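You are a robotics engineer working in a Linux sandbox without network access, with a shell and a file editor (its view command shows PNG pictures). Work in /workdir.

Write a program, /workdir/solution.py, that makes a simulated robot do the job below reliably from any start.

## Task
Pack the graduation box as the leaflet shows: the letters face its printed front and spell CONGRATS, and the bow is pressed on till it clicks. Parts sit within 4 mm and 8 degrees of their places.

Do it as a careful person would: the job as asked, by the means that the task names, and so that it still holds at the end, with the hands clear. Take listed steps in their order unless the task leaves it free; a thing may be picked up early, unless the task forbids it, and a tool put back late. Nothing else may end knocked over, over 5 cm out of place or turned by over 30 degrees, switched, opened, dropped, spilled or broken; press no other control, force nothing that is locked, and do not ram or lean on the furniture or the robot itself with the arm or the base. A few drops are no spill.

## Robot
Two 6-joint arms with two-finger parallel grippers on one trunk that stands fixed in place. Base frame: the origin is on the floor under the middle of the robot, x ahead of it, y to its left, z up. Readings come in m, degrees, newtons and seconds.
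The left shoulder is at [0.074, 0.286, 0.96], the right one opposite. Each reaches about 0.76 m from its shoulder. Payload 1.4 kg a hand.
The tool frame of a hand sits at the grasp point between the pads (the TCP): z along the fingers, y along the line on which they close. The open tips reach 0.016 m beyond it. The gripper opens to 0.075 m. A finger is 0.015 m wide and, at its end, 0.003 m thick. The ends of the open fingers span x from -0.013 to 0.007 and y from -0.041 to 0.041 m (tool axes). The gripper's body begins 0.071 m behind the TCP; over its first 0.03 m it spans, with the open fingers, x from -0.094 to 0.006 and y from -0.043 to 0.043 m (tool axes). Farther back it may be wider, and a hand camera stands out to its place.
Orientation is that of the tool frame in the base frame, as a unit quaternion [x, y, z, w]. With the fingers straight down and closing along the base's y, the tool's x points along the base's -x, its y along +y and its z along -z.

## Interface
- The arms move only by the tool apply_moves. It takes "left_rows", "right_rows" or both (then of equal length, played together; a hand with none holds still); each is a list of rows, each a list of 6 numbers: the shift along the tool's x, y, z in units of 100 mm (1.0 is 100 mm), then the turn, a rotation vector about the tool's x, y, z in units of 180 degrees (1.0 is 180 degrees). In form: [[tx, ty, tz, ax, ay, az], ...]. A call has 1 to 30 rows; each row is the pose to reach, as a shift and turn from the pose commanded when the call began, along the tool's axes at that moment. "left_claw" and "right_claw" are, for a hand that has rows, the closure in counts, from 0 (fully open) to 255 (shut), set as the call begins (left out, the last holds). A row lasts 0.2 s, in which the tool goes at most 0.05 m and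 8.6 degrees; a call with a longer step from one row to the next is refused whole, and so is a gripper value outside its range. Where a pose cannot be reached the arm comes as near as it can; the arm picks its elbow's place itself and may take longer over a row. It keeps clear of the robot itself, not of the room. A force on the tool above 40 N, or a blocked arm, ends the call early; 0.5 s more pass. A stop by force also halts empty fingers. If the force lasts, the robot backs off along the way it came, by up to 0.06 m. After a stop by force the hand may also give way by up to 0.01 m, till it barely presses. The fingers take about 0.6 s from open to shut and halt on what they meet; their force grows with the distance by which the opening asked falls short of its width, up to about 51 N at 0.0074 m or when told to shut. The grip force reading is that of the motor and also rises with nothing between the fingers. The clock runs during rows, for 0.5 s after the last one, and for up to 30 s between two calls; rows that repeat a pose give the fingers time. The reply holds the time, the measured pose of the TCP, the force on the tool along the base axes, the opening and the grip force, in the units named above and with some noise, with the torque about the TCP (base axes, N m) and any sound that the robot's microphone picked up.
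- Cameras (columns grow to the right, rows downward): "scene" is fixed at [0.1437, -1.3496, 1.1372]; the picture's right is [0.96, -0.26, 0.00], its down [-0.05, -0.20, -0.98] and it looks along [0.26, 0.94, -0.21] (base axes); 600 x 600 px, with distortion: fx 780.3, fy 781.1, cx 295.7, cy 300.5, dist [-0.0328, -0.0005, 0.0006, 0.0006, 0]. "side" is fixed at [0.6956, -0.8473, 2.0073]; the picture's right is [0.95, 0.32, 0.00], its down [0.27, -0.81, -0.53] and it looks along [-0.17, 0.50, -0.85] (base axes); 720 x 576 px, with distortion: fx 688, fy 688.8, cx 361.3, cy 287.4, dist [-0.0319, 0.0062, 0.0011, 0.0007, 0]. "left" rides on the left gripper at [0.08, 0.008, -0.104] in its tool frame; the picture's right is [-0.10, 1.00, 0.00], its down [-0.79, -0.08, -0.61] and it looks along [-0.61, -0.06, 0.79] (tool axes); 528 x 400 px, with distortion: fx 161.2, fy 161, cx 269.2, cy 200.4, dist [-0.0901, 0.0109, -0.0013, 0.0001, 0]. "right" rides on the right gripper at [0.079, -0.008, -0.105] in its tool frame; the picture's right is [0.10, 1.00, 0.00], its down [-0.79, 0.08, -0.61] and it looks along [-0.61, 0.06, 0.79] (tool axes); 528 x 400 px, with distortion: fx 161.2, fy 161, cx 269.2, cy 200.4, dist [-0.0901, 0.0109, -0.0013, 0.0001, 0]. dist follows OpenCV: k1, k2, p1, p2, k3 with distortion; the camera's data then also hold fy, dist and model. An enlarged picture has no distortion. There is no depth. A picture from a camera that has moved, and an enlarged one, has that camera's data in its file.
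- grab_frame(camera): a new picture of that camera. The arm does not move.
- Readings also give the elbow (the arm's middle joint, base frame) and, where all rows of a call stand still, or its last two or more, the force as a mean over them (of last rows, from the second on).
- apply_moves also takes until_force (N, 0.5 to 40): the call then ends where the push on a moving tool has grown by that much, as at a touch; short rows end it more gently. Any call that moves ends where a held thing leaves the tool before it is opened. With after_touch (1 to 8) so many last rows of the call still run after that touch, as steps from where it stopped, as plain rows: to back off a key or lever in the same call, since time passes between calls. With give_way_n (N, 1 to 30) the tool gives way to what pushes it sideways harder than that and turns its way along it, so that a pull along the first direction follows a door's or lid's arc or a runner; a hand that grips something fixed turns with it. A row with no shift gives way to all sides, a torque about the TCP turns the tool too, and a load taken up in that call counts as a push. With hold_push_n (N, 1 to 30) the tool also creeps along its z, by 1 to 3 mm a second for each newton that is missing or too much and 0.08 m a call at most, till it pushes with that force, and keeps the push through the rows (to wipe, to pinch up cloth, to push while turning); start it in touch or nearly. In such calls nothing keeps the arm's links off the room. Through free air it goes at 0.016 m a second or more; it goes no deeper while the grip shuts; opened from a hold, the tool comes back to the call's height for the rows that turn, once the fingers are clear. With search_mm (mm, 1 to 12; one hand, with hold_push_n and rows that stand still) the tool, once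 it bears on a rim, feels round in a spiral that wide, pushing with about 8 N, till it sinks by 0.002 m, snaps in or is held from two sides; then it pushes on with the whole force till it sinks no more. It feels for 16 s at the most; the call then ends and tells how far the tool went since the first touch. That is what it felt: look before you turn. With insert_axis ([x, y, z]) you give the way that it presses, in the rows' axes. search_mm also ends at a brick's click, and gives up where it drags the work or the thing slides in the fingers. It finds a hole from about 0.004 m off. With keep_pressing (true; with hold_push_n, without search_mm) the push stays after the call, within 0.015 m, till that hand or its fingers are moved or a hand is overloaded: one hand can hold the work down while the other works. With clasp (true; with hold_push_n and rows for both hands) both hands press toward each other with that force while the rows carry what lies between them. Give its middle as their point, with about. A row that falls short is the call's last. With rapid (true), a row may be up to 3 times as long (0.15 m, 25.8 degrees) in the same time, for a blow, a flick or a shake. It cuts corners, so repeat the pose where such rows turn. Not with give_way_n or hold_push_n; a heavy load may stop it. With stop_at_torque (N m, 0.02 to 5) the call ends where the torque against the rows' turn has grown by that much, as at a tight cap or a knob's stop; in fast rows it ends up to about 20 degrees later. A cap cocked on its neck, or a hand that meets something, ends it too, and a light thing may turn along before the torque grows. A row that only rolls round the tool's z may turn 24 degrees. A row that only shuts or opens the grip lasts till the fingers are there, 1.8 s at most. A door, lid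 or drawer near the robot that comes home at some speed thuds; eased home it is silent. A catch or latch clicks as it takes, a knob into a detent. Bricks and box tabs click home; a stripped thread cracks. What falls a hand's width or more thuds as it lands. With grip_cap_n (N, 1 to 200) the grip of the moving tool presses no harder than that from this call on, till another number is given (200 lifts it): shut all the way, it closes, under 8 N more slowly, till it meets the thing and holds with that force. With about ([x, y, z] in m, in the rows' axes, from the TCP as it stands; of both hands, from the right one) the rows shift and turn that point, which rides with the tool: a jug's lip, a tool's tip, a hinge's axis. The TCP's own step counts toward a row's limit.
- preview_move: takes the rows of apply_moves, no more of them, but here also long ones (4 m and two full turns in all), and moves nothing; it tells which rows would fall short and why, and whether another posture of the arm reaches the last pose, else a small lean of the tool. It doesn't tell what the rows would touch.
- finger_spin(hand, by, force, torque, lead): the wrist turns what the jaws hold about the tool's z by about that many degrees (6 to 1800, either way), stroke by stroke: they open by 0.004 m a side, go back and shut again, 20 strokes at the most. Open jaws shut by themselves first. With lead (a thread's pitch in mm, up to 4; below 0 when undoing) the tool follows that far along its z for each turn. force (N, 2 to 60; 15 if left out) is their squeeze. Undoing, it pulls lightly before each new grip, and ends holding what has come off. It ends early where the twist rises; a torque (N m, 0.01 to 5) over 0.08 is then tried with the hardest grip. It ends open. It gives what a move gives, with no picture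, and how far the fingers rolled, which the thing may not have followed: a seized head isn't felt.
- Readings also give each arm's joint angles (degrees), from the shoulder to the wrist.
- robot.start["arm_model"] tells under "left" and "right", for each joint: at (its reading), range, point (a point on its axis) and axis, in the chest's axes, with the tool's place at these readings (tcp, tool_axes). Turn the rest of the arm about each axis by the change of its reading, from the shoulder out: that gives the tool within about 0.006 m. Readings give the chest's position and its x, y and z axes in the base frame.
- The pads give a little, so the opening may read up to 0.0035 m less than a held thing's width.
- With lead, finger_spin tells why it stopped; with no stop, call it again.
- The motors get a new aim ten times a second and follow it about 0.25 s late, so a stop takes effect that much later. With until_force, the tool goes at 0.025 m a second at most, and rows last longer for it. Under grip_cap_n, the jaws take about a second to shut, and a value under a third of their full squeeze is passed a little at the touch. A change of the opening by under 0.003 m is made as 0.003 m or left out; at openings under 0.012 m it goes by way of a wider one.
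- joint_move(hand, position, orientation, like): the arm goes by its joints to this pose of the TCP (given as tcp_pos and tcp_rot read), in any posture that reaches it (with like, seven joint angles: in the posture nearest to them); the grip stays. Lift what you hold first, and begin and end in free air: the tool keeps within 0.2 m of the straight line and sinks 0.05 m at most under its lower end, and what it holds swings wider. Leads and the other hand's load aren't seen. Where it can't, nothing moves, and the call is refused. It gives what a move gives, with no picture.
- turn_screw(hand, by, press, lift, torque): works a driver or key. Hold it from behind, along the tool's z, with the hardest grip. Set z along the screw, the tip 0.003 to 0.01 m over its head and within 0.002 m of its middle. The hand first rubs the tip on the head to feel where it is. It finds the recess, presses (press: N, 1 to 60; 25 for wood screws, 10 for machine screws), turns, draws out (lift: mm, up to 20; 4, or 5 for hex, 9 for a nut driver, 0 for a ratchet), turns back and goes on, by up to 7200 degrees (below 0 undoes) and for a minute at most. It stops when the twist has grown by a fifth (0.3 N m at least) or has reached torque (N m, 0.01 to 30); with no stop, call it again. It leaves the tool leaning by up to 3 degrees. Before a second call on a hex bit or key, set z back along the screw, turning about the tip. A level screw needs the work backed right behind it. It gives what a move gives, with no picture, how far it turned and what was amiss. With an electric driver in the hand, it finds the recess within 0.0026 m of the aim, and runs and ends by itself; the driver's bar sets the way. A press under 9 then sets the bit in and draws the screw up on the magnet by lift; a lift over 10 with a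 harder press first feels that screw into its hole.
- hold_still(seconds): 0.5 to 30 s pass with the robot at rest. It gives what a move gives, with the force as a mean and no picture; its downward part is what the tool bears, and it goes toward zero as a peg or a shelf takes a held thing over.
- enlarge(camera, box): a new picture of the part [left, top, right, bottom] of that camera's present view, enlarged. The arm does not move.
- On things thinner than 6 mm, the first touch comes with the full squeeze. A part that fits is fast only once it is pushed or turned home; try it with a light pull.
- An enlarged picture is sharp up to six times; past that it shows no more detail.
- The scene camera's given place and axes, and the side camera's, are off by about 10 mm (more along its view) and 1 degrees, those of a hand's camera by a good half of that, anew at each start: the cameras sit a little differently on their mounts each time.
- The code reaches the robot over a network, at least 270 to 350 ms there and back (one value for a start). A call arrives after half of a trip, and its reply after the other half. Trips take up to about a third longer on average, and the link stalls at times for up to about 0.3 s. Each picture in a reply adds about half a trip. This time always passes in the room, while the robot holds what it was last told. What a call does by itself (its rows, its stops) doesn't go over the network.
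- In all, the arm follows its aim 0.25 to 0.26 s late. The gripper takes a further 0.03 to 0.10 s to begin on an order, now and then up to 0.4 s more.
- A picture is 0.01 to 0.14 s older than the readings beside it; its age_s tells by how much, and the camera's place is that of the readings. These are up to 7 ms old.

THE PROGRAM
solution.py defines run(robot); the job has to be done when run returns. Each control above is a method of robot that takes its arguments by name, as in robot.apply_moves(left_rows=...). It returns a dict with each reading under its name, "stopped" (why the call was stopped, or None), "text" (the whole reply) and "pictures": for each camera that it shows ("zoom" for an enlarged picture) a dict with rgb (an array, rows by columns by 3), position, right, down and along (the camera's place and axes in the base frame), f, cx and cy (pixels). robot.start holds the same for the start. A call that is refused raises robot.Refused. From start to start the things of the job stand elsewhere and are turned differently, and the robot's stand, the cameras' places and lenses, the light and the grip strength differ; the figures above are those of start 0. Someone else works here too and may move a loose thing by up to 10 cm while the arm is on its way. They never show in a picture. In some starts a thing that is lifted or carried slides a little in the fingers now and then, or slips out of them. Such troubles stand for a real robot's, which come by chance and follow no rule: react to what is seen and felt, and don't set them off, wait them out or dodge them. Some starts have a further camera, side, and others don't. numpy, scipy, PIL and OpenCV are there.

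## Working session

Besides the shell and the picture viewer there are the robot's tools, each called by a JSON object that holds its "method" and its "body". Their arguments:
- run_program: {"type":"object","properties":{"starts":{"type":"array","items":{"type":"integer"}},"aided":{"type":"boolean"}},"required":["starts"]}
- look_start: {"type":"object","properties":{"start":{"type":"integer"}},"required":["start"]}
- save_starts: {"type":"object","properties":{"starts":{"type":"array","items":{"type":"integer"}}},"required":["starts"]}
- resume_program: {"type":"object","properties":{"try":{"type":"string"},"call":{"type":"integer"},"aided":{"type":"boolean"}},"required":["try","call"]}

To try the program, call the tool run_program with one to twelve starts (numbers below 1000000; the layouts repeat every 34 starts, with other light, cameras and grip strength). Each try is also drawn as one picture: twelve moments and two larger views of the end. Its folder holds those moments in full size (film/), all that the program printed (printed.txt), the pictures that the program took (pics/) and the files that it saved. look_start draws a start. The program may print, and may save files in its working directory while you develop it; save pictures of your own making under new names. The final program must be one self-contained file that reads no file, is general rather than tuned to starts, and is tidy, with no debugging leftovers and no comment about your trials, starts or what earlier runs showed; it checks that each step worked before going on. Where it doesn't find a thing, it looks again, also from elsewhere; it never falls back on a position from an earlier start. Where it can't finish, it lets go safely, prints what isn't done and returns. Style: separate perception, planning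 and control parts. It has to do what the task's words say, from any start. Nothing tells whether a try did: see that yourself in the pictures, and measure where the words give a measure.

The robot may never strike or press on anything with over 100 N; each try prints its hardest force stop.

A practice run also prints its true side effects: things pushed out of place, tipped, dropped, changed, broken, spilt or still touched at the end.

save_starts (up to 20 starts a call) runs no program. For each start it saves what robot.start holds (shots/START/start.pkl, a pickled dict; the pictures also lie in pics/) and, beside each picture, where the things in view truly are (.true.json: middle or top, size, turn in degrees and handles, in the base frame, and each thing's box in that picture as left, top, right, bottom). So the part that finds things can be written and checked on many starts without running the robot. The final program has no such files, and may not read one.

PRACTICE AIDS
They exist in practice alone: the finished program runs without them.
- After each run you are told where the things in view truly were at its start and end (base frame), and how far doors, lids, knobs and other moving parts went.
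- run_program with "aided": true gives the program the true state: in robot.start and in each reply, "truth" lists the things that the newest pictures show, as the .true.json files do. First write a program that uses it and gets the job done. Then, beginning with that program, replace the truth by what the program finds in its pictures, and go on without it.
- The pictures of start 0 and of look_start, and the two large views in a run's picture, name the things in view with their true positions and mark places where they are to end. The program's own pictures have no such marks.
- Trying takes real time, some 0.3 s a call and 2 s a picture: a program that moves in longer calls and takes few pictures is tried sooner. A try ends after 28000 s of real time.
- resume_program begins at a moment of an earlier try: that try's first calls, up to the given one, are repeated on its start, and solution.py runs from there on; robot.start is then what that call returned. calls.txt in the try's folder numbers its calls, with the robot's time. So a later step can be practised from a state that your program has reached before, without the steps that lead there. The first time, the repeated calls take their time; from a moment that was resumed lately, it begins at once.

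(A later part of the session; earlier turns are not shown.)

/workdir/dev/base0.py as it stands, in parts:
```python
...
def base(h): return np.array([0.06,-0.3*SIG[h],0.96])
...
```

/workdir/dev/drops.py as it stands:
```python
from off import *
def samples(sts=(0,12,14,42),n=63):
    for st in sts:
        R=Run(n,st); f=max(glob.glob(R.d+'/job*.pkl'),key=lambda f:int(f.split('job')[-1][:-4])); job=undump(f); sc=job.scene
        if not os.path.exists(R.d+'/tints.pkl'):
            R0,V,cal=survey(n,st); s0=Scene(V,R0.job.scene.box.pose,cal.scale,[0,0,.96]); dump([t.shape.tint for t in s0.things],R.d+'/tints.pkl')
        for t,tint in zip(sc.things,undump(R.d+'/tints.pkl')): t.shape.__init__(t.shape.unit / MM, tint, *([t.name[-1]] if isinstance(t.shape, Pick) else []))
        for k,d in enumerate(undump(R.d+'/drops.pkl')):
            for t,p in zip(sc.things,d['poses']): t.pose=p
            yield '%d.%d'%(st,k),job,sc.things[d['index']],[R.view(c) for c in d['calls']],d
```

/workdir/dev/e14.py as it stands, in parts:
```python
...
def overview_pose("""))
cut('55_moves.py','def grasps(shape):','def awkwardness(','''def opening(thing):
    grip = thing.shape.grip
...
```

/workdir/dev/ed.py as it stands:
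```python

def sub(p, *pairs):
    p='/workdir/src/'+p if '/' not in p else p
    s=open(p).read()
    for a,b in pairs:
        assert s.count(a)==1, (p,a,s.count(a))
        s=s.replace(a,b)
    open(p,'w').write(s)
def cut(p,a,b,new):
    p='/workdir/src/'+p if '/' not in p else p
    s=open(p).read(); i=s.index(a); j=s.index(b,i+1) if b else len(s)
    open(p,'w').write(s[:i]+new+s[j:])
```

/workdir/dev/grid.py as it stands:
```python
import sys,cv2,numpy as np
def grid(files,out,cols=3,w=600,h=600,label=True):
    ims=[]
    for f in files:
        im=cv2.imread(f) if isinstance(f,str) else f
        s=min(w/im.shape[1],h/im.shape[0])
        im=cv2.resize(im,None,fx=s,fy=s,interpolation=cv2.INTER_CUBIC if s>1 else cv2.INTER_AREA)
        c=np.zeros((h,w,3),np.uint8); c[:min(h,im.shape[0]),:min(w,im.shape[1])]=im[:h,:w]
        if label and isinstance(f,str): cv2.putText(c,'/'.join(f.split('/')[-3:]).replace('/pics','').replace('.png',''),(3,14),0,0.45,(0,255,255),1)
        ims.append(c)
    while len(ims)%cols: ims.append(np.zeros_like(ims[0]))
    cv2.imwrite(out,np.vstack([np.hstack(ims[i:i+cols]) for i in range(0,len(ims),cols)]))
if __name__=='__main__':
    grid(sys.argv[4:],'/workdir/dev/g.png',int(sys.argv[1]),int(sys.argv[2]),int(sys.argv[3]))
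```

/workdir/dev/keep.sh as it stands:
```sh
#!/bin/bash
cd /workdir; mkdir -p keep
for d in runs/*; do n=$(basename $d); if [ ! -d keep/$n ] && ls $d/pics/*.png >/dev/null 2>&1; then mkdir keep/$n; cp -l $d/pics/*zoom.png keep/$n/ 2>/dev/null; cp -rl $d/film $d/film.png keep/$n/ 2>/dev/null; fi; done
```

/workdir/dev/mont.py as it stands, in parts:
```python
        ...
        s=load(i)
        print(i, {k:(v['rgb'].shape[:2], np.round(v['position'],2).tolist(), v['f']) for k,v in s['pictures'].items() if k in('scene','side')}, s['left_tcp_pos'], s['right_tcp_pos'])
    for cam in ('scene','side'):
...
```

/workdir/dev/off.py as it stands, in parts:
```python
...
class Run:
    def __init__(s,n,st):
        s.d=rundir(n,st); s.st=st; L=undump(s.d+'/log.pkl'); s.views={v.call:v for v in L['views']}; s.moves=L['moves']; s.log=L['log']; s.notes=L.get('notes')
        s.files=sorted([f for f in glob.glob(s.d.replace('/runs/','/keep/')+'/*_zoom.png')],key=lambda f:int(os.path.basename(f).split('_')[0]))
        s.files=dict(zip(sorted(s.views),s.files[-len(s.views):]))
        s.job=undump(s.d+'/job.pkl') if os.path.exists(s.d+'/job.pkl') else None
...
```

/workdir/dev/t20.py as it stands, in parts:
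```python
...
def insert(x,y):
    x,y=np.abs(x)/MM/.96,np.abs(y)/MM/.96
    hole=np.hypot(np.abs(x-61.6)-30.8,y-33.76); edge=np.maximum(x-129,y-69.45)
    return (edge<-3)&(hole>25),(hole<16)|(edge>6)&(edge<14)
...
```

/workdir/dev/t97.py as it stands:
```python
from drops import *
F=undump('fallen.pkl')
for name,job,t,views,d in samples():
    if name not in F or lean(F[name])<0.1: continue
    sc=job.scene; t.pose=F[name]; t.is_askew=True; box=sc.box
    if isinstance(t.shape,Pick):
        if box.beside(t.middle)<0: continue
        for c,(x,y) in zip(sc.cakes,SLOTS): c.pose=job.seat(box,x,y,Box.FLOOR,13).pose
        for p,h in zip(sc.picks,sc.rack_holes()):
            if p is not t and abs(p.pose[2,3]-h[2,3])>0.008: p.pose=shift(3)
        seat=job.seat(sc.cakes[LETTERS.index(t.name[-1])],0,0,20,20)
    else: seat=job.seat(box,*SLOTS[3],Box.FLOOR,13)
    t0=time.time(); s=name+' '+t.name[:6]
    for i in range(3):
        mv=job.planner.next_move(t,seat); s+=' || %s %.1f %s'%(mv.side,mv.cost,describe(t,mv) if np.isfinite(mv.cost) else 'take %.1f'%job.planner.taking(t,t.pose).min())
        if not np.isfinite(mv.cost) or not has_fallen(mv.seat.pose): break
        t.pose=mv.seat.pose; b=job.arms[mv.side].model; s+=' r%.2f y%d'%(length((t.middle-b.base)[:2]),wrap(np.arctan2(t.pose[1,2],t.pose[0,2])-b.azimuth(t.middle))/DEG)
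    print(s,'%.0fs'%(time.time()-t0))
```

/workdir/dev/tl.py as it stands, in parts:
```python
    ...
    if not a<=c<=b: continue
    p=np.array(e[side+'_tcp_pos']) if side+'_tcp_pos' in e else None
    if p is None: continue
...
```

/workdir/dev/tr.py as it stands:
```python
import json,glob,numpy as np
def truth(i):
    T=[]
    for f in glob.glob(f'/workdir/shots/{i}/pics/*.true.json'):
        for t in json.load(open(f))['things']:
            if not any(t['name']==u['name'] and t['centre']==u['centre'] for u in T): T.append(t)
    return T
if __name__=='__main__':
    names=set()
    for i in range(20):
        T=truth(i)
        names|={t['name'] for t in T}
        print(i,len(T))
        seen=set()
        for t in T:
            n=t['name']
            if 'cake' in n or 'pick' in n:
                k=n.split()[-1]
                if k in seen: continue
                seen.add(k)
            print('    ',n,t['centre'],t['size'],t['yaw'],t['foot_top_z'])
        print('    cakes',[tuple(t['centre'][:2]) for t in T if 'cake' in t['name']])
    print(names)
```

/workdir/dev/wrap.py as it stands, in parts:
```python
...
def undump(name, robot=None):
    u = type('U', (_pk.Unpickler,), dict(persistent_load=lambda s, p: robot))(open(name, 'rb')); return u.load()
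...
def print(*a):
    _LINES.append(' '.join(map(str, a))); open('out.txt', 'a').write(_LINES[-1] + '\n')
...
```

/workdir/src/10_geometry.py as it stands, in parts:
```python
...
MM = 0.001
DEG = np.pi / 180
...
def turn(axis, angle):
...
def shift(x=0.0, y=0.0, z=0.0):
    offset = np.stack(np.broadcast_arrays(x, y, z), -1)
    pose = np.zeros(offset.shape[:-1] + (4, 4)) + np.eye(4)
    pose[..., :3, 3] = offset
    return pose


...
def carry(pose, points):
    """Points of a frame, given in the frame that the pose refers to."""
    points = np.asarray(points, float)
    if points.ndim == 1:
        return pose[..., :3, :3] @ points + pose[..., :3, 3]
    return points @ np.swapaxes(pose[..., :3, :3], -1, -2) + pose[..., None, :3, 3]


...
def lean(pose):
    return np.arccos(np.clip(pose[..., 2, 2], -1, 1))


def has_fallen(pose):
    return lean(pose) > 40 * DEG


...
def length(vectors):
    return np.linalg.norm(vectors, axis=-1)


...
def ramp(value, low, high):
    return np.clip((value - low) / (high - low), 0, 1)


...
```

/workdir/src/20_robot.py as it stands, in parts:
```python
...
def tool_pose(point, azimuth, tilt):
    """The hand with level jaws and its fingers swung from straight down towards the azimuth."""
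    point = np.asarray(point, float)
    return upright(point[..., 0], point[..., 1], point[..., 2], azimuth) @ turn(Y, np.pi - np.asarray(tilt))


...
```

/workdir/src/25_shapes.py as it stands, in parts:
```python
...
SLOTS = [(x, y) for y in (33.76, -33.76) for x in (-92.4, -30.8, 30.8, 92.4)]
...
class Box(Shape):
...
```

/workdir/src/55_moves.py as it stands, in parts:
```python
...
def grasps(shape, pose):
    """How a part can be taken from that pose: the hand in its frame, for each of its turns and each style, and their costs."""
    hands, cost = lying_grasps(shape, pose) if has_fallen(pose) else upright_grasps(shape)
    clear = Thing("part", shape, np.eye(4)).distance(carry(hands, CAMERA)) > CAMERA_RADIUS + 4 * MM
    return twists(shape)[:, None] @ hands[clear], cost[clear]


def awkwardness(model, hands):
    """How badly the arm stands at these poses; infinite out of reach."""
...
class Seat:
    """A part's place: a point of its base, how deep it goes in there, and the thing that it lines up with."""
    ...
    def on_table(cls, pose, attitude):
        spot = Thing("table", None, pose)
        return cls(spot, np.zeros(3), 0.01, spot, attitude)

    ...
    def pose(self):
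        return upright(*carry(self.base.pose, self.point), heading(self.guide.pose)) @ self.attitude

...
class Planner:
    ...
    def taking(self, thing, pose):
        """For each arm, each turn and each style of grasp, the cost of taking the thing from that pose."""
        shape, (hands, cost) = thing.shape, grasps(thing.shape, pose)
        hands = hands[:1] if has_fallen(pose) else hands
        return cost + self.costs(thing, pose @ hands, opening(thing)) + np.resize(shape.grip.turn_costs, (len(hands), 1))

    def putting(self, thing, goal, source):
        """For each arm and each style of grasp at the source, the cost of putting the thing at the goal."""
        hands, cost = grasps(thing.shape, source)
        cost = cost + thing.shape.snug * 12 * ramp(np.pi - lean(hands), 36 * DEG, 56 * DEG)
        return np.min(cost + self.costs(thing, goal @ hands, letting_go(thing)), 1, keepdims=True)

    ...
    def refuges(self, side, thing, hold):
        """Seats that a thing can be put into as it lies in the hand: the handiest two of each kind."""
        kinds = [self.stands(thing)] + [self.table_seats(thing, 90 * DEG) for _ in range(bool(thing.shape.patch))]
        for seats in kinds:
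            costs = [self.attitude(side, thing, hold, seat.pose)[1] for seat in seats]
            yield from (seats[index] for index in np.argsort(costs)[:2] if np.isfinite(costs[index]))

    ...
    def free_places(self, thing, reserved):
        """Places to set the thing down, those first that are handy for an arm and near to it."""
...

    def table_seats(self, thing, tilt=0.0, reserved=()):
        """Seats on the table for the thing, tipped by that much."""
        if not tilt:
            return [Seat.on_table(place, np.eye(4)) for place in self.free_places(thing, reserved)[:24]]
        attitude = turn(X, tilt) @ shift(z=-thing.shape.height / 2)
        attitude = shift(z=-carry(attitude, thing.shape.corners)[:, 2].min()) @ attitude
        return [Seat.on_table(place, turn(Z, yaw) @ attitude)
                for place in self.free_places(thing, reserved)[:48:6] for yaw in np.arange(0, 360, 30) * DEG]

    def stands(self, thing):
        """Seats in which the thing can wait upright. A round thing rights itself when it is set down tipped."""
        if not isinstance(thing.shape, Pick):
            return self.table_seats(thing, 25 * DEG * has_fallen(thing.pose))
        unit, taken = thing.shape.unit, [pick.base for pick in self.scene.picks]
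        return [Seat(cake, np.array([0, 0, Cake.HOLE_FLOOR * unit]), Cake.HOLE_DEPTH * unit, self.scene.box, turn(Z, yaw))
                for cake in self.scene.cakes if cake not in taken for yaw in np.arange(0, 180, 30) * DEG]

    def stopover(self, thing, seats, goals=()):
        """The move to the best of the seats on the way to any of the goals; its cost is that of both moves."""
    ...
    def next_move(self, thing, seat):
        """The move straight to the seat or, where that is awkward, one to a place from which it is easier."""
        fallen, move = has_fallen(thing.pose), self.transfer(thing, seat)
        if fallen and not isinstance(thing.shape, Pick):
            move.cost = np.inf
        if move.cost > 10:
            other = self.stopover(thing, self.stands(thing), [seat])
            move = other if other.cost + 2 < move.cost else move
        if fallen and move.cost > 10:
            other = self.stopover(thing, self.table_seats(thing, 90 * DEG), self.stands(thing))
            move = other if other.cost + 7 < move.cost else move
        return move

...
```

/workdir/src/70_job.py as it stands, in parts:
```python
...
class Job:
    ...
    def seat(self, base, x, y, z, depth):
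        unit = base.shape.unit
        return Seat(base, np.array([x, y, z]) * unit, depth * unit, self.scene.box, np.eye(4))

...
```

```bash
cd /workdir/dev && cat > t98.py <<'E'
from drops import *
F=undump('fallen.pkl')
for name,job,t,views,d in samples([0]):
    if name!='0.6': continue
    sc=job.scene; t.pose=F[name]; box=sc.box; P=job.planner; print(t.pose)
    for c,(x,y) in zip(sc.cakes,SLOTS): c.pose=job.seat(box,x,y,Box.FLOOR,13).pose
    T=P.taking(t,t.pose)[1,0]; H,c=grasps(t.shape,t.pose); ok=np.isfinite(T)
    U=np.min([P.putting(t,s.pose,t.pose) for s in P.stands(t)],0)[1,0]
    for h,a,b in zip(H[0],T,U):
        w=t.pose@h
        if np.isfinite(a) or np.isfinite(b): print(h[:3,1].round(1),int(np.arctan2(-w[2,0],-w[2,2])/DEG),'%.1f %.1f'%(a,b),end='; ')
E
python3 t98.py | cut -c1-1500
```

```text
[[-0.022  0.999 -0.025  0.419]
 [-0.39   0.014  0.921 -0.494]
 [ 0.921  0.03   0.389  0.741]
 [ 0.     0.     0.     1.   ]]
[-0.5 -0.   0.9] -8 5.3 inf; [-0.5 -0.   0.9] -3 3.8 inf; [-0.5 -0.   0.9] 0 3.9 inf; [-0.5 -0.   0.9] 16 3.6 inf; [-0.5 -0.   0.9] 20 1.6 inf; [-0.5 -0.   0.9] 24 1.0 inf; [-0.5 -0.   0.9] 27 1.1 inf; [-0.5 -0.   0.9] 32 1.3 inf; [-0.5 -0.   0.9] 36 1.5 inf; [-0.5 -0.   0.9] 40 1.7 inf; [-0.5 -0.   0.9] 44 2.0 inf; [-0.5 -0.   0.9] 48 2.3 inf; [-0.5 -0.   0.9] 52 2.8 inf; [-0.7  0.   0.7] -3 7.1 inf; [-0.7  0.   0.7] 0 6.3 inf; [-0.7  0.   0.7] 20 5.3 inf; [-0.7  0.   0.7] 24 4.1 inf; [-0.7  0.   0.7] 27 4.1 inf; [-0.7  0.   0.7] 32 4.4 inf; [-0.7  0.   0.7] 36 4.8 inf; [-0.7  0.   0.7] 40 5.3 inf; [-0.7  0.   0.7] 44 5.9 inf; [-0.7  0.   0.7] 48 6.4 inf; [-0.7  0.   0.7] 52 7.1 inf; [-0.9  0.   0.5] -40 inf 10.4; [-0.9  0.   0.5] -35 inf 9.9; [-0.9  0.   0.5] -31 inf 9.5; [-0.9  0.   0.5] -27 inf 9.2; [-0.9  0.   0.5] -24 inf 9.0; [-0.9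  0.   0.5] -19 inf 8.8; [-0.9  0.   0.5] -15 inf 7.9; [-0.9  0.   0.5] -11 inf 7.5; [-0.9  0.   0.5] -8 inf 7.3; [-0.9  0.   0.5] -3 inf 7.3; [-0.9  0.   0.5] 0 inf 7.3; [-0.9  0.   0.5] 4 inf 6.8; [-0.9  0.   0.5] 8 inf 6.6; [-0.9  0.   0.5] 12 inf 6.7; [-0.9  0.   0.5] 16 inf 6.7; [-0.9  0.   0.5] 20 inf 6.8; [-0.9  0.   0.5] 24 inf 6.9; [-0.9  0.   0.5] 27 inf 7.0; [-0.9  0.   0.5] 32 inf 7.1; [-0.9  0.   0.5] 36 inf 7.3; [-0.9  0.   0.5] 40 inf 7.6; [-0.9  0.   0.5] 44 inf 7.8; [-0.9  0.   0.5] 48 inf 8.2; [-0.9  0.   0.5] 52 inf 8.5; [-0.9  0.   0.5] 56 inf 8.9; [ 0.9 -0.  -0.5] -39 inf 9.9; [ 0.9 -0.  -0.5] -35 inf 9.3; [ 0.9 -0.  -0.5
```

```bash
cd /workdir/dev && sed -i 's/if np.isfinite(a) or np.isfinite(b): print(h\[:3,1\].round(1),/if abs(h[1,1])>.9: print(int(round(h[1,1])),/' t98.py; python3 t98.py | tail -1; python3 - <<'E'
import sys; sys.path.insert(0,'/workdir/dev')
from off import *
R=Run(63,0); job=undump(sorted(glob.glob(R.d+'/job*.pkl'))[0]); m=job.arms['right'].model; z=job.scene.table
for sw in (0,45,90):
  print('swing',sw,end=': ')
  for r in (.25,.3,.35,.4,.45,.5,.55,.6):
    t=np.arange(-60,80,2); ok=np.isfinite(awkwardness(m,tool_pose(np.array([m.base[0]+r,m.base[1],z+0.03]),sw*DEG,t*DEG))); print(r,t[ok].min() if ok.any() else '',t[ok].max() if ok.any() else '',end=' | ')
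  print()
E
```

```text
1 -39 4.7 inf; 1 -35 4.2 inf; 1 -31 4.0 inf; 1 -27 4.0 inf; 1 -24 4.1 inf; 1 -19 4.4 inf; 1 -15 inf inf; 1 -11 inf inf; 1 -8 inf inf; 1 -3 inf inf; 1 0 inf inf; 1 4 inf inf; 1 8 inf inf; 1 12 inf inf; 1 16 inf 9.8; 1 20 inf 7.4; 1 24 inf 6.5; 1 27 inf 5.9; 1 31 inf 5.4; 1 36 inf 5.0; 1 40 inf 4.7; 1 44 inf 4.4; 1 48 inf 3.9; 1 51 inf 3.4; 1 56 inf 3.1; -1 -40 inf 0.6; -1 -35 inf 0.7; -1 -31 inf 0.9; -1 -27 inf 1.2; -1 -24 inf 1.4; -1 -20 inf 1.7; -1 -15 inf 2.0; -1 -11 inf 2.3; -1 -8 inf 2.6; -1 -3 inf 3.0; -1 0 inf 3.4; -1 4 inf inf; -1 8 inf inf; -1 12 inf inf; -1 16 inf inf; -1 20 inf inf; -1 24 inf inf; -1 27 inf inf; -1 32 inf inf; -1 36 inf inf; -1 40 inf inf; -1 44 inf inf; -1 48 inf inf; -1 52 inf inf; -1 56 inf inf; swing 0: 0.25 -54 32 | 0.3 -42 44 | 0.35 -32 60 | 0.4 -22 64 | 0.45 -8 70 | 0.5 4 74 | 0.55 16 78 | 0.6 28 78 | 
swing 45: 0.25 -60 78 | 0.3 -54 78 | 0.35 -42 78 | 0.4 -30 78 | 0.45 -16 78 | 0.5 0 78 | 0.55 18 78 | 0.6 34 78 | 
swing 90: 0.25 -60 40 | 0.3 -60 44 | 0.35 -60 48 | 0.4 -60 52 | 0.45 -60 54 | 0.5 -38 56 | 0.55   | 0.6   | 
```

```bash
cd /workdir/dev && python3 - <<'E'
from ed import *
cut('55_moves.py','    def table_seats(','    def stands(','''    def table_seats(self, thing, reserved=()):
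        return [Seat.on_table(place, np.eye(4)) for place in self.free_places(thing, reserved)[:24]]

    def tipped_seats(self, thing, attitude):
        """Seats on the table in which the thing is tipped as in that pose, facing all ways."""
        corners = carry(attitude, thing.shape.corners)
        attitude = shift(*-corners.mean(0)[:2], -corners[:, 2].min()) @ attitude
        return [Seat.on_table(place, turn(Z, yaw) @ attitude)
                for place in self.free_places(thing, ())[:48:6] for yaw in np.arange(0, 360, 30) * DEG]

''')
sub('55_moves.py',
("return self.table_seats(thing, 25 * DEG * has_fallen(thing.pose))","return self.tipped_seats(thing, turn(X, 25 * DEG)) if has_fallen(thing.pose) else self.table_seats(thing)"),
("""        if fallen and move.cost > 10:
            other = self.stopover(thing, self.table_seats(thing, 90 * DEG), self.stands(thing))
            move = other if other.cost + 7 < move.cost else move
""","""        for attitude in (turn(X, 90 * DEG), thing.pose):
            if fallen and move.cost > 10:
                other = self.stopover(thing, self.tipped_seats(thing, attitude), self.stands(thing))
                move = other if other.cost + 6 < move.cost else move
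"""),
("""        kinds = [self.stands(thing)] + [self.table_seats(thing, 90 * DEG) for _ in range(bool(thing.shape.patch))]
        for seats in kinds:
""","""        attitudes = [turn(X, 25 * DEG), turn(X, 90 * DEG)] * bool(thing.shape.patch) + [thing.pose]
        for seats in [self.stands(thing)] + [self.tipped_seats(thing, attitude) for attitude in attitudes]:
"""),
("""        cost = cost + thing.shape.snug * 12 * ramp(np.pi - lean(hands), 36 * DEG, 56 * DEG)
""","""        tilts = np.pi - lean(goal @ hands)
        cost = cost + (12 * ramp(tilts, 36 * DEG, 56 * DEG) if thing.shape.snug else 3 * ramp(tilts, 54 * DEG, 66 * DEG))
"""))
E
python3 t97.py | cut -c1-150 | grep pick
```

```text
0.6 pick C || right 5.0 lean 67 hand 24 -> table lean 67 r0.36 y61 || right 7.9 lean 67 hand -11 -> chocolate cake lean 0 5s
0.10 pick R || right 8.9 lean 91 hand 48 -> lemon cake lean 0 1s
0.13 pick S || right 12.2 lean 98 hand 32 -> table lean 90 r0.37 y115 || right 10.0 lean 90 hand -35 -> lemon cake lean 0 19s
12.7 pick O || right 9.9 lean 93 hand -40 -> chocolate cake lean 0 0s
12.8 pick N || right 16.9 lean 94 hand 44 -> table lean 90 r0.38 y-122 || right 7.7 lean 90 hand 48 -> lemon cake lean 0 6s
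12.12 pick T || right 9.6 lean 91 hand -35 -> lemon cake lean 0 0s
14.8 pick N || right 7.6 lean 98 hand 20 -> table lean 90 r0.37 y126 || left 10.1 lean 90 hand 48 -> red velvet cake lean 0 14s
14.9 pick G || left inf take 1.5 7s
14.10 pick R || right 7.4 lean 92 hand 8 -> table lean 90 r0.37 y-66 || right 7.4 lean 90 hand -35 -> red velvet cake lean 0 5s
14.13 pick S || left 10.9 lean 88 hand 24 -> table lean 90 r0.41 y-48 || right 11.6 lean 90 hand 44 -> lemon cake lean 0 18s
42.5 pick C || right 7.1 lean 90 hand 40 -> lemon cake lean 0 1s
42.7 pick N || right 9.0 lean 96 hand 4 -> table lean 90 r0.41 y-108 || right 8.6 lean 90 hand -35 -> red velvet cake lean 0 4s
42.9 pick R || right 8.7 lean 90 hand 0 -> table lean 90 r0.41 y-108 || right 9.0 lean 90 hand -35 -> red velvet cake lean 0 4s
```

```bash
cd /workdir/dev && cat > t99.py <<'E'
# mover events in all logs
from off import *
for d in sorted(glob.glob('/workdir/runs/0[3-9]*')+glob.glob('/workdir/runs/1*')):
    if not os.path.exists(d+'/log.pkl') or int(d.split('/')[-1][:3])<int(sys.argv[1]): continue
    try: L=undump(d+'/log.pkl')['log']
    except Exception: continue
    L=[e for e in L if len(e[3].get('truth',[]))>=16 and 'left_tcp_pos' in e[3]]; o=[]
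    for a,b in zip(L,L[1:]):
        ev=[]
        for s,t in zip(a[3]['truth'],b[3]['truth']):
            p,q=np.array(s['centre']),np.array(t['centre']); near=min(length(p-a[3][k+'_tcp_pos']) for k in ('left','right'))
            if s['name']==t['name'] and length(p-q)>0.03 and abs(p[2]-q[2])<0.002 and abs(s['yaw']-t['yaw'])<2 and near>0.06: ev.append((s['name'].split()[-1],int(length(p-q)/MM)))
        if ev and not (ev[0][0]=='box' and a[3]['left_finger_gap']+a[3]['right_finger_gap']<0.085 and len(ev)==1): o.append('[%d] %ds %s %d%s'%(b[0],b[3]['clock'],*ev[0],'+' if len(ev)>1 else ''))
    if L and L[0][3]['clock']<50 and L[-1][3]['clock']>500 or o: print(d.split('/')[-1].replace('start',''),'%ds'%L[-1][3]['clock'],*o,end=' | ')
E
python3 t99.py 38
```

```text
038_0 1323s | 038_3 908s | 041_37 873s [87] 192s cake 83 | 043_1 1020s | 043_15 612s | 043_4 1445s | 043_5 534s [133] 270s box 52 | 043_6 692s | 043_8 506s | 043_9 1272s | 044_1 1067s | 044_3 963s | 044_5 1072s | 044_6 1476s | 044_7 1963s [116] 249s cake 65 | 044_8 1815s [89] 200s cake 60 | 048_1 645s [122] 249s insert 73 | 048_10 1503s | 048_11 1212s [116] 250s cake 60 | 048_14 1319s | 048_2 1462s | 048_3 1561s | 048_5 559s | 048_8 917s | 050_2 1478s | 050_8 1520s | 051_2 2712s | 051_8 2776s [220] 514s cake 66 | 052_8 2682s | 055_2 1514s [537] 847s cake 83 | 055_8 1519s [318] 517s cake 56 | 056_10 1243s | 057_10 1101s | 057_8 1168s | 058_10 1722s | 058_8 1702s | 059_2 2689s | 059_8 2688s | 060_2 1152s [555] 932s box 76 | 061_2 1829s | 061_8 1917s | 062_12 1366s | 062_16 1443s | 063_0 1026s | 063_12 989s | 063_14 1047s | 063_42 1146s | 
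```

```bash
cd /workdir && ls && wc -l src/*.py && cat build.sh && cat dev/wrap.py && cat dev/x7.py && cat src/70_job.py
```

```text
__pycache__
build.sh
dev
keep
pics
runs
shots
solution.py
src
src_bak_063
start0
   159 src/10_geometry.py
   136 src/20_robot.py
   387 src/25_shapes.py
   338 src/30_vision.py
   107 src/40_calibration.py
   274 src/45_survey.py
    62 src/50_planning.py
   350 src/55_moves.py
   173 src/60_control.py
   263 src/65_hand.py
   198 src/70_job.py
  2447 total
#!/bin/bash
# build.sh [experiment [snapshot.pkl]]: with an experiment file the development wrapper is added
cd /workdir
if [ -n "$1" ]; then cat src/[0-8]*.py dev/wrap.py dev/$1.py > solution.py; else cat src/*.py | grep -Ev '^\s*(if fit: )?note\(' > solution.py; fi
if [ -n "$2" ]; then python3 -c "
import sys,zlib,base64,re
f=sys.argv[1]; print('SNAP_N =',re.findall(r'job(\d+)',f)[0]); print('SNAP =',repr(base64.b85encode(zlib.compress(open(f,'rb').read())).decode()))" $2 >> solution.py; fi
python3 -m py_compile solution.py


# ---------------- development wrapper ----------------
import pickle as _pk, time as _time, copy as _copy
class Spy:
    def __init__(s, robot):
        s._r = robot; s.start = robot.start; s.Refused = robot.Refused; s.n = 0; s.log = []
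    def __getattr__(s, name):
        if name.startswith('__'): raise AttributeError(name)
        def call(**kw):
            s.n += 1
            r = getattr(s._r, name)(**kw)
            e = {k: v for k, v in r.items() if k != 'pictures'}
            if r.get('pictures'): e['cam'] = {k: v for k, v in r['pictures']['zoom'].items() if k != 'rgb'}
            s.log.append((s.n, name, kw, e))
            extra = [l for l in r['text'].split('\n') if not l.startswith(('clock', 'left', 'right', 'chest'))] if name != 'enlarge' else []
            if r.get('stopped') or extra: print('  [%d] STOPPED %s' % (s.n, [x[:70] for x in extra]))
            if (r.get('stopped') or extra) and any(np.any(v) for k, v in kw.items() if 'rows' in k): _b.print('[%d] %s' % (s.n, str(r['stopped'] or extra).split(': ')[-1][:22]), end='; ')
            return r
        return call
class _P(_pk.Pickler):
    def persistent_id(s, o): return 'robot' if isinstance(o, Spy) else None
    def reducer_override(s, o):
        if isinstance(o, type) and o.__name__ in globals() and globals()[o.__name__] is o and o.__module__ == Spy.__module__:
            return eval, ("__import__('builtins')._G['%s']" % o.__name__,)
        if isinstance(o, View):
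            d = dict(o.__dict__); d['rgb'] = None; d['colours'] = {}
            return object.__new__, (View,), d
        return NotImplemented
import builtins as _b; _b._G = globals()
def dump(o, name):
    with open(name, 'wb') as f: _P(f).dump(o)
def undump(name, robot=None):
    u = type('U', (_pk.Unpickler,), dict(persistent_load=lambda s, p: robot))(open(name, 'rb')); return u.load()
VIEWS = []
_look = Eye.look
def _look2(self, box=Eye.WIDE):
    v = _look(self, box); v.call = self.robot.n; v.side = self.arm.side; v.white = (np.median(self.tints, 0) * self.level).astype(np.float32)
    c = _copy.copy(v); c.rgb = None; c.colours = {}; VIEWS.append(c); return v
Eye.look = _look2
MOVES = []
_follow = Arm.follow
def _follow2(self, path, free=True, **o):
    q0 = self.joints; r = _follow(self, path, free, **o)
    MOVES.append(dict(call=self.robot.n, side=self.side, q0=q0, goal=np.array(path[-1]), q=self.joints, cmd=self.command, free=free, stopped=r)); return r
Arm.follow = _follow2
def finish(spy):
    dump(dict(views=VIEWS, moves=MOVES, log=spy.log), 'log.pkl')
NOTES = []
def _truth(spy, thing):
    col = dict(zip(LETTERS, 'red orange yellow green teal blue purple pink'.split()))
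    nm = col[thing.name[-1]] + ' letter' if thing.name.startswith('pick') else thing.name.replace(' cake', ' bite')
    T = [t for t in spy.log[-1][3].get('truth', []) if nm in t['name']]
    return min(T, key=lambda t: length(np.array(t['centre']) - thing.middle)) if T else None
def describe(thing, mv):
    if not mv.seat or not (thing.is_askew or not mv.seat.base.shape): return ''
    h = thing.pose @ mv.grasp
    return 'lean %d hand %d -> %s lean %d' % (lean(thing.pose) / DEG, np.arctan2(-h[2, 0], -h[2, 2]) / DEG, mv.seat.base.name, lean(mv.seat.pose) / DEG)
def note(kind, thing, a, b):
    spy = _b._SPY; f = lambda v: ' '.join('%5.1f' % x for x in v)
    if isinstance(b, Fit):
        d = unscrew(b.pose @ inverse(thing.pose)); d[:3] = origin(b.pose) - origin(thing.pose)
        t = _truth(spy, thing); e = ''
        if t: e = ' | truth ' + f((carry(b.pose, [0, 0, (t['foot_top_z'][1] - t['foot_top_z'][0]) / 2]) - t['centre']) / MM) + ' yaw %.1f' % (wrap(heading(b.pose) - t['yaw'] * DEG - np.pi / 2, np.pi / 4 if 'cake' in thing.name else np.pi) / DEG)
        NOTES.append(dict(kind=kind, name=thing.name, shape=thing.shape, before=thing.pose.copy(), fit=b, calls=[v.call for v in a], truth=t, blockers=[(o.shape, o.pose.copy()) for o in _b._JOB.scene.others(thing)]))
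        print('[%d] %-7s %-10s sup %.2f n %3d d %s | %s%s' % (spy.n, kind, thing.name[:10], b.support, b.points, f(d[:3] / MM), f(d[3:] / DEG), e))
    elif kind == 'miss': print('[%d] miss    %-10s max %.1f z %s' % (spy.n, thing.name[:10], length(a[:, :2]).max() / MM, f([a[:, 2].min() / MM, a[:, 2].max() / MM]))); NOTES.append(dict(kind=kind, name=thing.name, call=spy.n, miss=a))
    elif kind == 'stand':
        t = _truth(spy, thing); B = _truth(spy, _b._JOB.scene.box); e = ''
        if t and B: e = 'truth ' + f(carry(inverse(upright(*B['centre'], B['yaw'] * DEG)), t['centre'])[:2] / MM - np.array(SLOTS[LETTERS.index(thing.name[-1])]) * max(B['size']) / .278) + ' tilt %d' % t['tilt']
        print('[%d] stand   %-10s %s yaw %.1f %s' % (spy.n, thing.name, f(carry(inverse(a), b)[:2] / MM), wrap(heading(thing.pose) - heading(a), np.pi) / DEG, e))
    elif kind == 'seen': print('[%d] seen    %s' % (spy.n, thing.name), ['%.2f/%d/%d' % (x.support, x.points, lean(x.pose) / DEG) for x in b], (lambda t: t and t['tilt'])(_truth(spy, thing)))
    elif kind == 'lost': print('[%d] LOST %s' % (spy.n, thing.name)); _b.print('[%d] lost %s' % (spy.n, thing.name), end='; ')
    elif kind == 'move': print('==', thing.name, a.side, 'tilt %d cost %.1f' % (round((np.pi - lean(a.grasp)) / DEG), a.cost), describe(thing, a))
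    elif kind == 'result':
        m = inverse(a.pose) @ thing.pose; print('[%d] result  %-10s %s yaw %.1f %s' % (spy.n, thing.name[:10], f(origin(m) / MM), wrap(heading(m), np.pi) / DEG, a.holds(thing))); snapshot(spy, _b._JOB)
    else:
        p = PAD; az = b.model.azimuth(origin(a)); d = turn(Z, -az)[:3, :3] @ (carry(b.pose, p) - carry(a, p)); r = turn(Z, -az)[:3, :3] @ unscrew(b.pose @ inverse(a))[3:]
        NOTES.append(dict(kind=kind, name=thing.name, d=d, r=r, call=spy.n, joints=b.joints, gap=b.gap))
        print('[%d] %-7s %-10s err %s | %s gap %.1f grip %.1f F %s J3 %d' % (spy.n, kind, thing.name[:10], f(d / MM), f(r / DEG), b.gap / MM, b.reply[b.side + '_gripper_force'], f(b.reply[b.side + '_force']), b.joints[2] / DEG))
def finish(spy):
    dump(dict(views=VIEWS, moves=MOVES, log=spy.log, notes=NOTES), 'log.pkl')
def snapshot(spy, job):
    dump(job, 'job%d.pkl' % spy.n)
_LINES = []
def print(*a):
    _LINES.append(' '.join(map(str, a))); open('out.txt', 'a').write(_LINES[-1] + '\n')
def resume(robot):
    """Continues from a snapshot if this is a resumed try."""
    spy = _b._SPY = Spy(robot); np.set_printoptions(precision=1, suppress=True, linewidth=170)
    if robot.start['clock'] > 1:
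        import io, base64, zlib
        u = type('U', (_pk.Unpickler,), dict(persistent_load=lambda s, p: spy))(io.BytesIO(zlib.decompress(base64.b85decode(SNAP)))); job = u.load(); spy.n = SNAP_N
        for arm in job.arms.values(): arm.note(robot.start); arm.__dict__.setdefault('weight', 0.0)
        _b._JOB = job
        for t in job.scene.things: t.__dict__.setdefault('trail', [])
        for t in job.seats.values(): t.__dict__.setdefault('attitude', np.eye(4))
        for t in job.scene.things: t.shape.__init__(t.shape.unit / MM, *([t.shape.colour, t.name[-1]] if isinstance(t.shape, Pick) else [getattr(t.shape, 'tint', None)]))
    else:
        job = _b._JOB = Job(spy); job.calibrate(); snapshot(spy, job)
    return spy, job
def run(robot):
    import traceback
    try: spy, job = resume(robot); job.pack()
    except Trouble as e: _b.print('TROUBLE', e)
    except Exception as e: print(traceback.format_exc()); _b.print('CRASH', repr(e)[:100])
    finally: finish(_b._SPY)


# ======================================================================================
# The job
# ======================================================================================

class Job:
    def __init__(self, robot):
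        self.robot, self.active, self.seats, self.cakes = robot, None, {}, []
        self.arms = {side: Arm(robot, side) for side in ("left", "right")}
        self.eyes = {side: Eye(robot, arm) for side, arm in self.arms.items()}

    def park(self, arm):
        arm.travel(radial_pose(arm.model, *PARKING), **arm.jaws(FULL_GAP))

    def calibrate(self):
        for arm in self.arms.values():
            self.park(arm)
        calibration = Calibration({side: arm.model for side, arm in self.arms.items()}, self.arms["left"].model.base[2] - 0.22)
        self.views, box_views = [], []
        for side, arm in self.arms.items():
            eye = self.eyes[side]
            for x, y in FIRST_LOOKS:
                arm.travel(overview_pose(arm.model, origin(calibration.box) + [x, y, 0]))
                if calibration.sight(side, eye.look()):
                    break
            else:
                raise Trouble("the box was not found")
            target, fingers = origin(calibration.box), []
            for index, pose in enumerate(viewing_poses(arm.model, target, target[2], 11)):
                arm.travel(pose, **arm.jaws((FULL_GAP, 0.03, 0.05)[index % 3]))
                view = eye.look_at(carry(calibration.box, rectangle(0.18, 0.12, 0)))
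                if calibration.sight(side, view):
                    box_views.append(view)
                if index % 2:
                    fingers.append(eye.look(Eye.FINGERS))
            calibration.sight_fingers(side, fingers)
            arm.anchor()
            for x, y in SURVEY[side]:
                spot = np.array([target[0] + x, y, target[2]])
                arm.travel(overview_pose(arm.model, spot), **arm.jaws(FULL_GAP))
                self.views.append(eye.look_at(spot + circle(0.23, 0)))
            self.park(arm)
        self.calibration = calibration
        for view in self.views + box_views:
            view.locate()
        box, shape = calibration.box, Box(calibration.scale)
        box = max((box, box @ turn(Z, np.pi)), key=lambda pose: np.median(shape.print_seen(box_views, pose) or [0.04]))
        self.scene = Scene(self.views, box, calibration.scale, self.robot.start["chest position"])
        self.planner = Planner(self.scene, calibration.models)
        self.hands = {side: Hand(self.arms[side], self.eyes[side], self.planner) for side in self.arms}

    def hand(self, side):
        """That hand, once the other has made room."""
        if self.active not in (None, side):
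            self.hands[self.active].park()
        self.active = side
        return self.hands[side]

    def seat(self, base, x, y, z, depth):
        unit = base.shape.unit
        return Seat(base, np.array([x, y, z]) * unit, depth * unit, self.scene.box, np.eye(4))

    def persist(self, step, *arguments):
        """Repeats a step till it says that it is done, looking again for whatever it has lost."""
        troubles = []
        for _ in range(10):
            try:
                while troubles:
                    self.mend(troubles.pop())
                if step(*arguments):
                    return
            except (Lost, Stopped) as trouble:
                troubles.append(trouble)
        raise Trouble("a step kept failing")

    def mend(self, trouble):
        if isinstance(trouble, Stopped):
            self.hands[self.active].recover()
            return
        thing, free = trouble.thing, [side for side, hand in self.hands.items() if not hand.load]
        note("lost", thing, None, None)
        hand = self.hand(min(free, key=lambda side: length(self.arms[side].model.base - thing.middle)))
        landmark, before = self.scene.landmark(thing), thing.pose
        hand.search(landmark)
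        if landmark is not thing and thing.shape.patch and apart(thing.pose, before) < 8 * MM:
            thing.base = None
            hand.search(thing)

    def transfer(self, thing, move):
        if not np.isfinite(move.cost):
            raise Trouble(f"the {thing.name} is out of reach")
        hand = self.hand(move.side)
        note("move", thing, move, None)
        hand.take(thing, move.grasp)
        hand.rise()
        self.unload(hand, move.seat)

    def unload(self, hand, seat):
        """Puts the hand's load into the seat or, failing that, anywhere from where it can be taken anew."""
        if not hand.put(seat) and not any(hand.put(other) for other in self.planner.refuges(hand.arm.side, hand.load, hand.hold)):
            raise Trouble(f"the {hand.load.name} could not be put down")

    def bring(self, thing, seat):
        """One move towards having the thing in its seat. Returns whether it is there."""
        for side, hand in self.hands.items():
            if hand.load:
                self.unload(self.hand(side), seat)
        if seat.holds(thing):
            return True
        move = self.planner.next_move(thing, seat)
        if thing is self.scene.insert and move.cost > 16:
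            side, path, end = self.planner.tow(thing, seat.pose)
            self.hand(side).tow(thing, path, end)
        else:
            self.transfer(thing, move)
        note("result", thing, seat, None)
        return seat.holds(thing)

    def draw_box(self, goal):
        """One move towards having the box at the goal. Returns whether it is there."""
        box = self.scene.box
        if apart(box.pose, goal) < 0.015 and abs(wrap(heading(box.pose) - heading(goal))) < 6 * DEG:
            return True
        for thing in self.planner.in_the_way(box, goal):
            seats = self.planner.table_seats(thing, reserved=self.planner.swept(box, goal))
            self.transfer(thing, self.planner.stopover(thing, seats))
        move = self.planner.drag(box, goal)
        note("move", box, move, None)
        if not np.isfinite(move.cost):
            raise Trouble("the box is out of reach")
        self.hand(move.side).drag(box, move.grasp, inverse(box.pose) @ goal)
        return False

    def place(self, thing, seat):
        self.persist(self.bring, thing, seat)
        self.seats[thing], thing.base = seat, seat.base

    def crooked_letters(self):
        """Looks over the filled box. Returns the picks that stand badly, each with its place."""
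        box, hand, crooked = self.scene.box, self.hands[self.active], []
        hand.look_over(origin(box.pose), 0.28)
        hand.locate(box, 14 * MM)
        for (x, y), cake, pick in zip(SLOTS, self.cakes, self.scene.picks):
            view = hand.look_at(cake, pick)
            hand.locate(cake, 6 * MM, view, rise=0.1 * MM)
            hand.locate(pick, 5 * MM, view, rise=0.1 * MM)
            place = self.seat(box, x, y, Box.FLOOR + Cake.HOLE_FLOOR, 0).pose
            middle = origin(cake.pose) + (origin(pick.pose) - origin(cake.pose)) * Pick.HALF_WAY
            note("stand", pick, place, middle)
            if length((middle - origin(place))[:2]) > 3.2 * MM or abs(wrap(heading(pick.pose) - heading(place), np.pi)) > 4 * DEG:
                crooked.append((pick, place))
        return crooked

    def straighten_letters(self):
        for _ in range(2):
            crooked = self.crooked_letters()
            for pick, place in crooked:
                goal = alike(upright(*origin(place)[:2], pick.pose[2, 3], heading(place)), pick.pose)
                move = self.planner.drag(pick, goal)
                note("move", pick, move, None)
                if np.isfinite(move.cost):
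                    self.hand(move.side).drag(pick, move.grasp, inverse(pick.pose) @ goal)
            if not crooked:
                break
        return True

    def fasten(self, bow, seat):
        """One try at having the bow clicked home. Returns whether it is."""
        if not any(arm.clicked for arm in self.arms.values()):
            self.place(bow, seat)
        if not any(arm.clicked for arm in self.arms.values()):
            side, target = self.planner.pressing(bow)
            self.hand(side).press(bow, target)
        return any(arm.clicked for arm in self.arms.values())

    def pack(self):
        scene, box, cakes = self.scene, self.scene.box, self.cakes
        if not self.seats:
            self.persist(self.draw_box, self.planner.packing_places()[0][0])
            self.place(scene.insert, self.seat(box, 0, 0, Box.FLOOR, 20))
            box.shape.fill()
        for (x, y), flavour in list(zip(SLOTS, FLAVOURS))[len([c for c in cakes if c in self.seats]):]:
            seat = self.seat(box, x, y, Box.FLOOR, 13)
            choice = [cake for cake in scene.cakes if cake.name.startswith(flavour) and cake not in cakes]
            cake = min(choice, key=lambda cake: 0 if seat.holds(cake) else self.planner.transfer(cake, seat).cost)
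            self.place(cake, seat)
            cakes.append(cake)
        for pick, cake in zip(scene.picks, cakes):
            if pick not in self.seats:
                self.place(pick, self.seat(cake, 0, 0, Cake.HOLE_FLOOR, Cake.HOLE_DEPTH))
        if box.shape.colour != "dark":
            self.persist(self.straighten_letters)
        box.shape.veil()
        if scene.lid not in self.seats:
            self.place(scene.lid, self.seat(box, 0, 0, Box.LEDGE, 20))
        self.persist(self.fasten, scene.bow, self.seat(scene.lid, 0, 0, Lid.TOP + 2, 14))
        self.hands[self.active].park()
```

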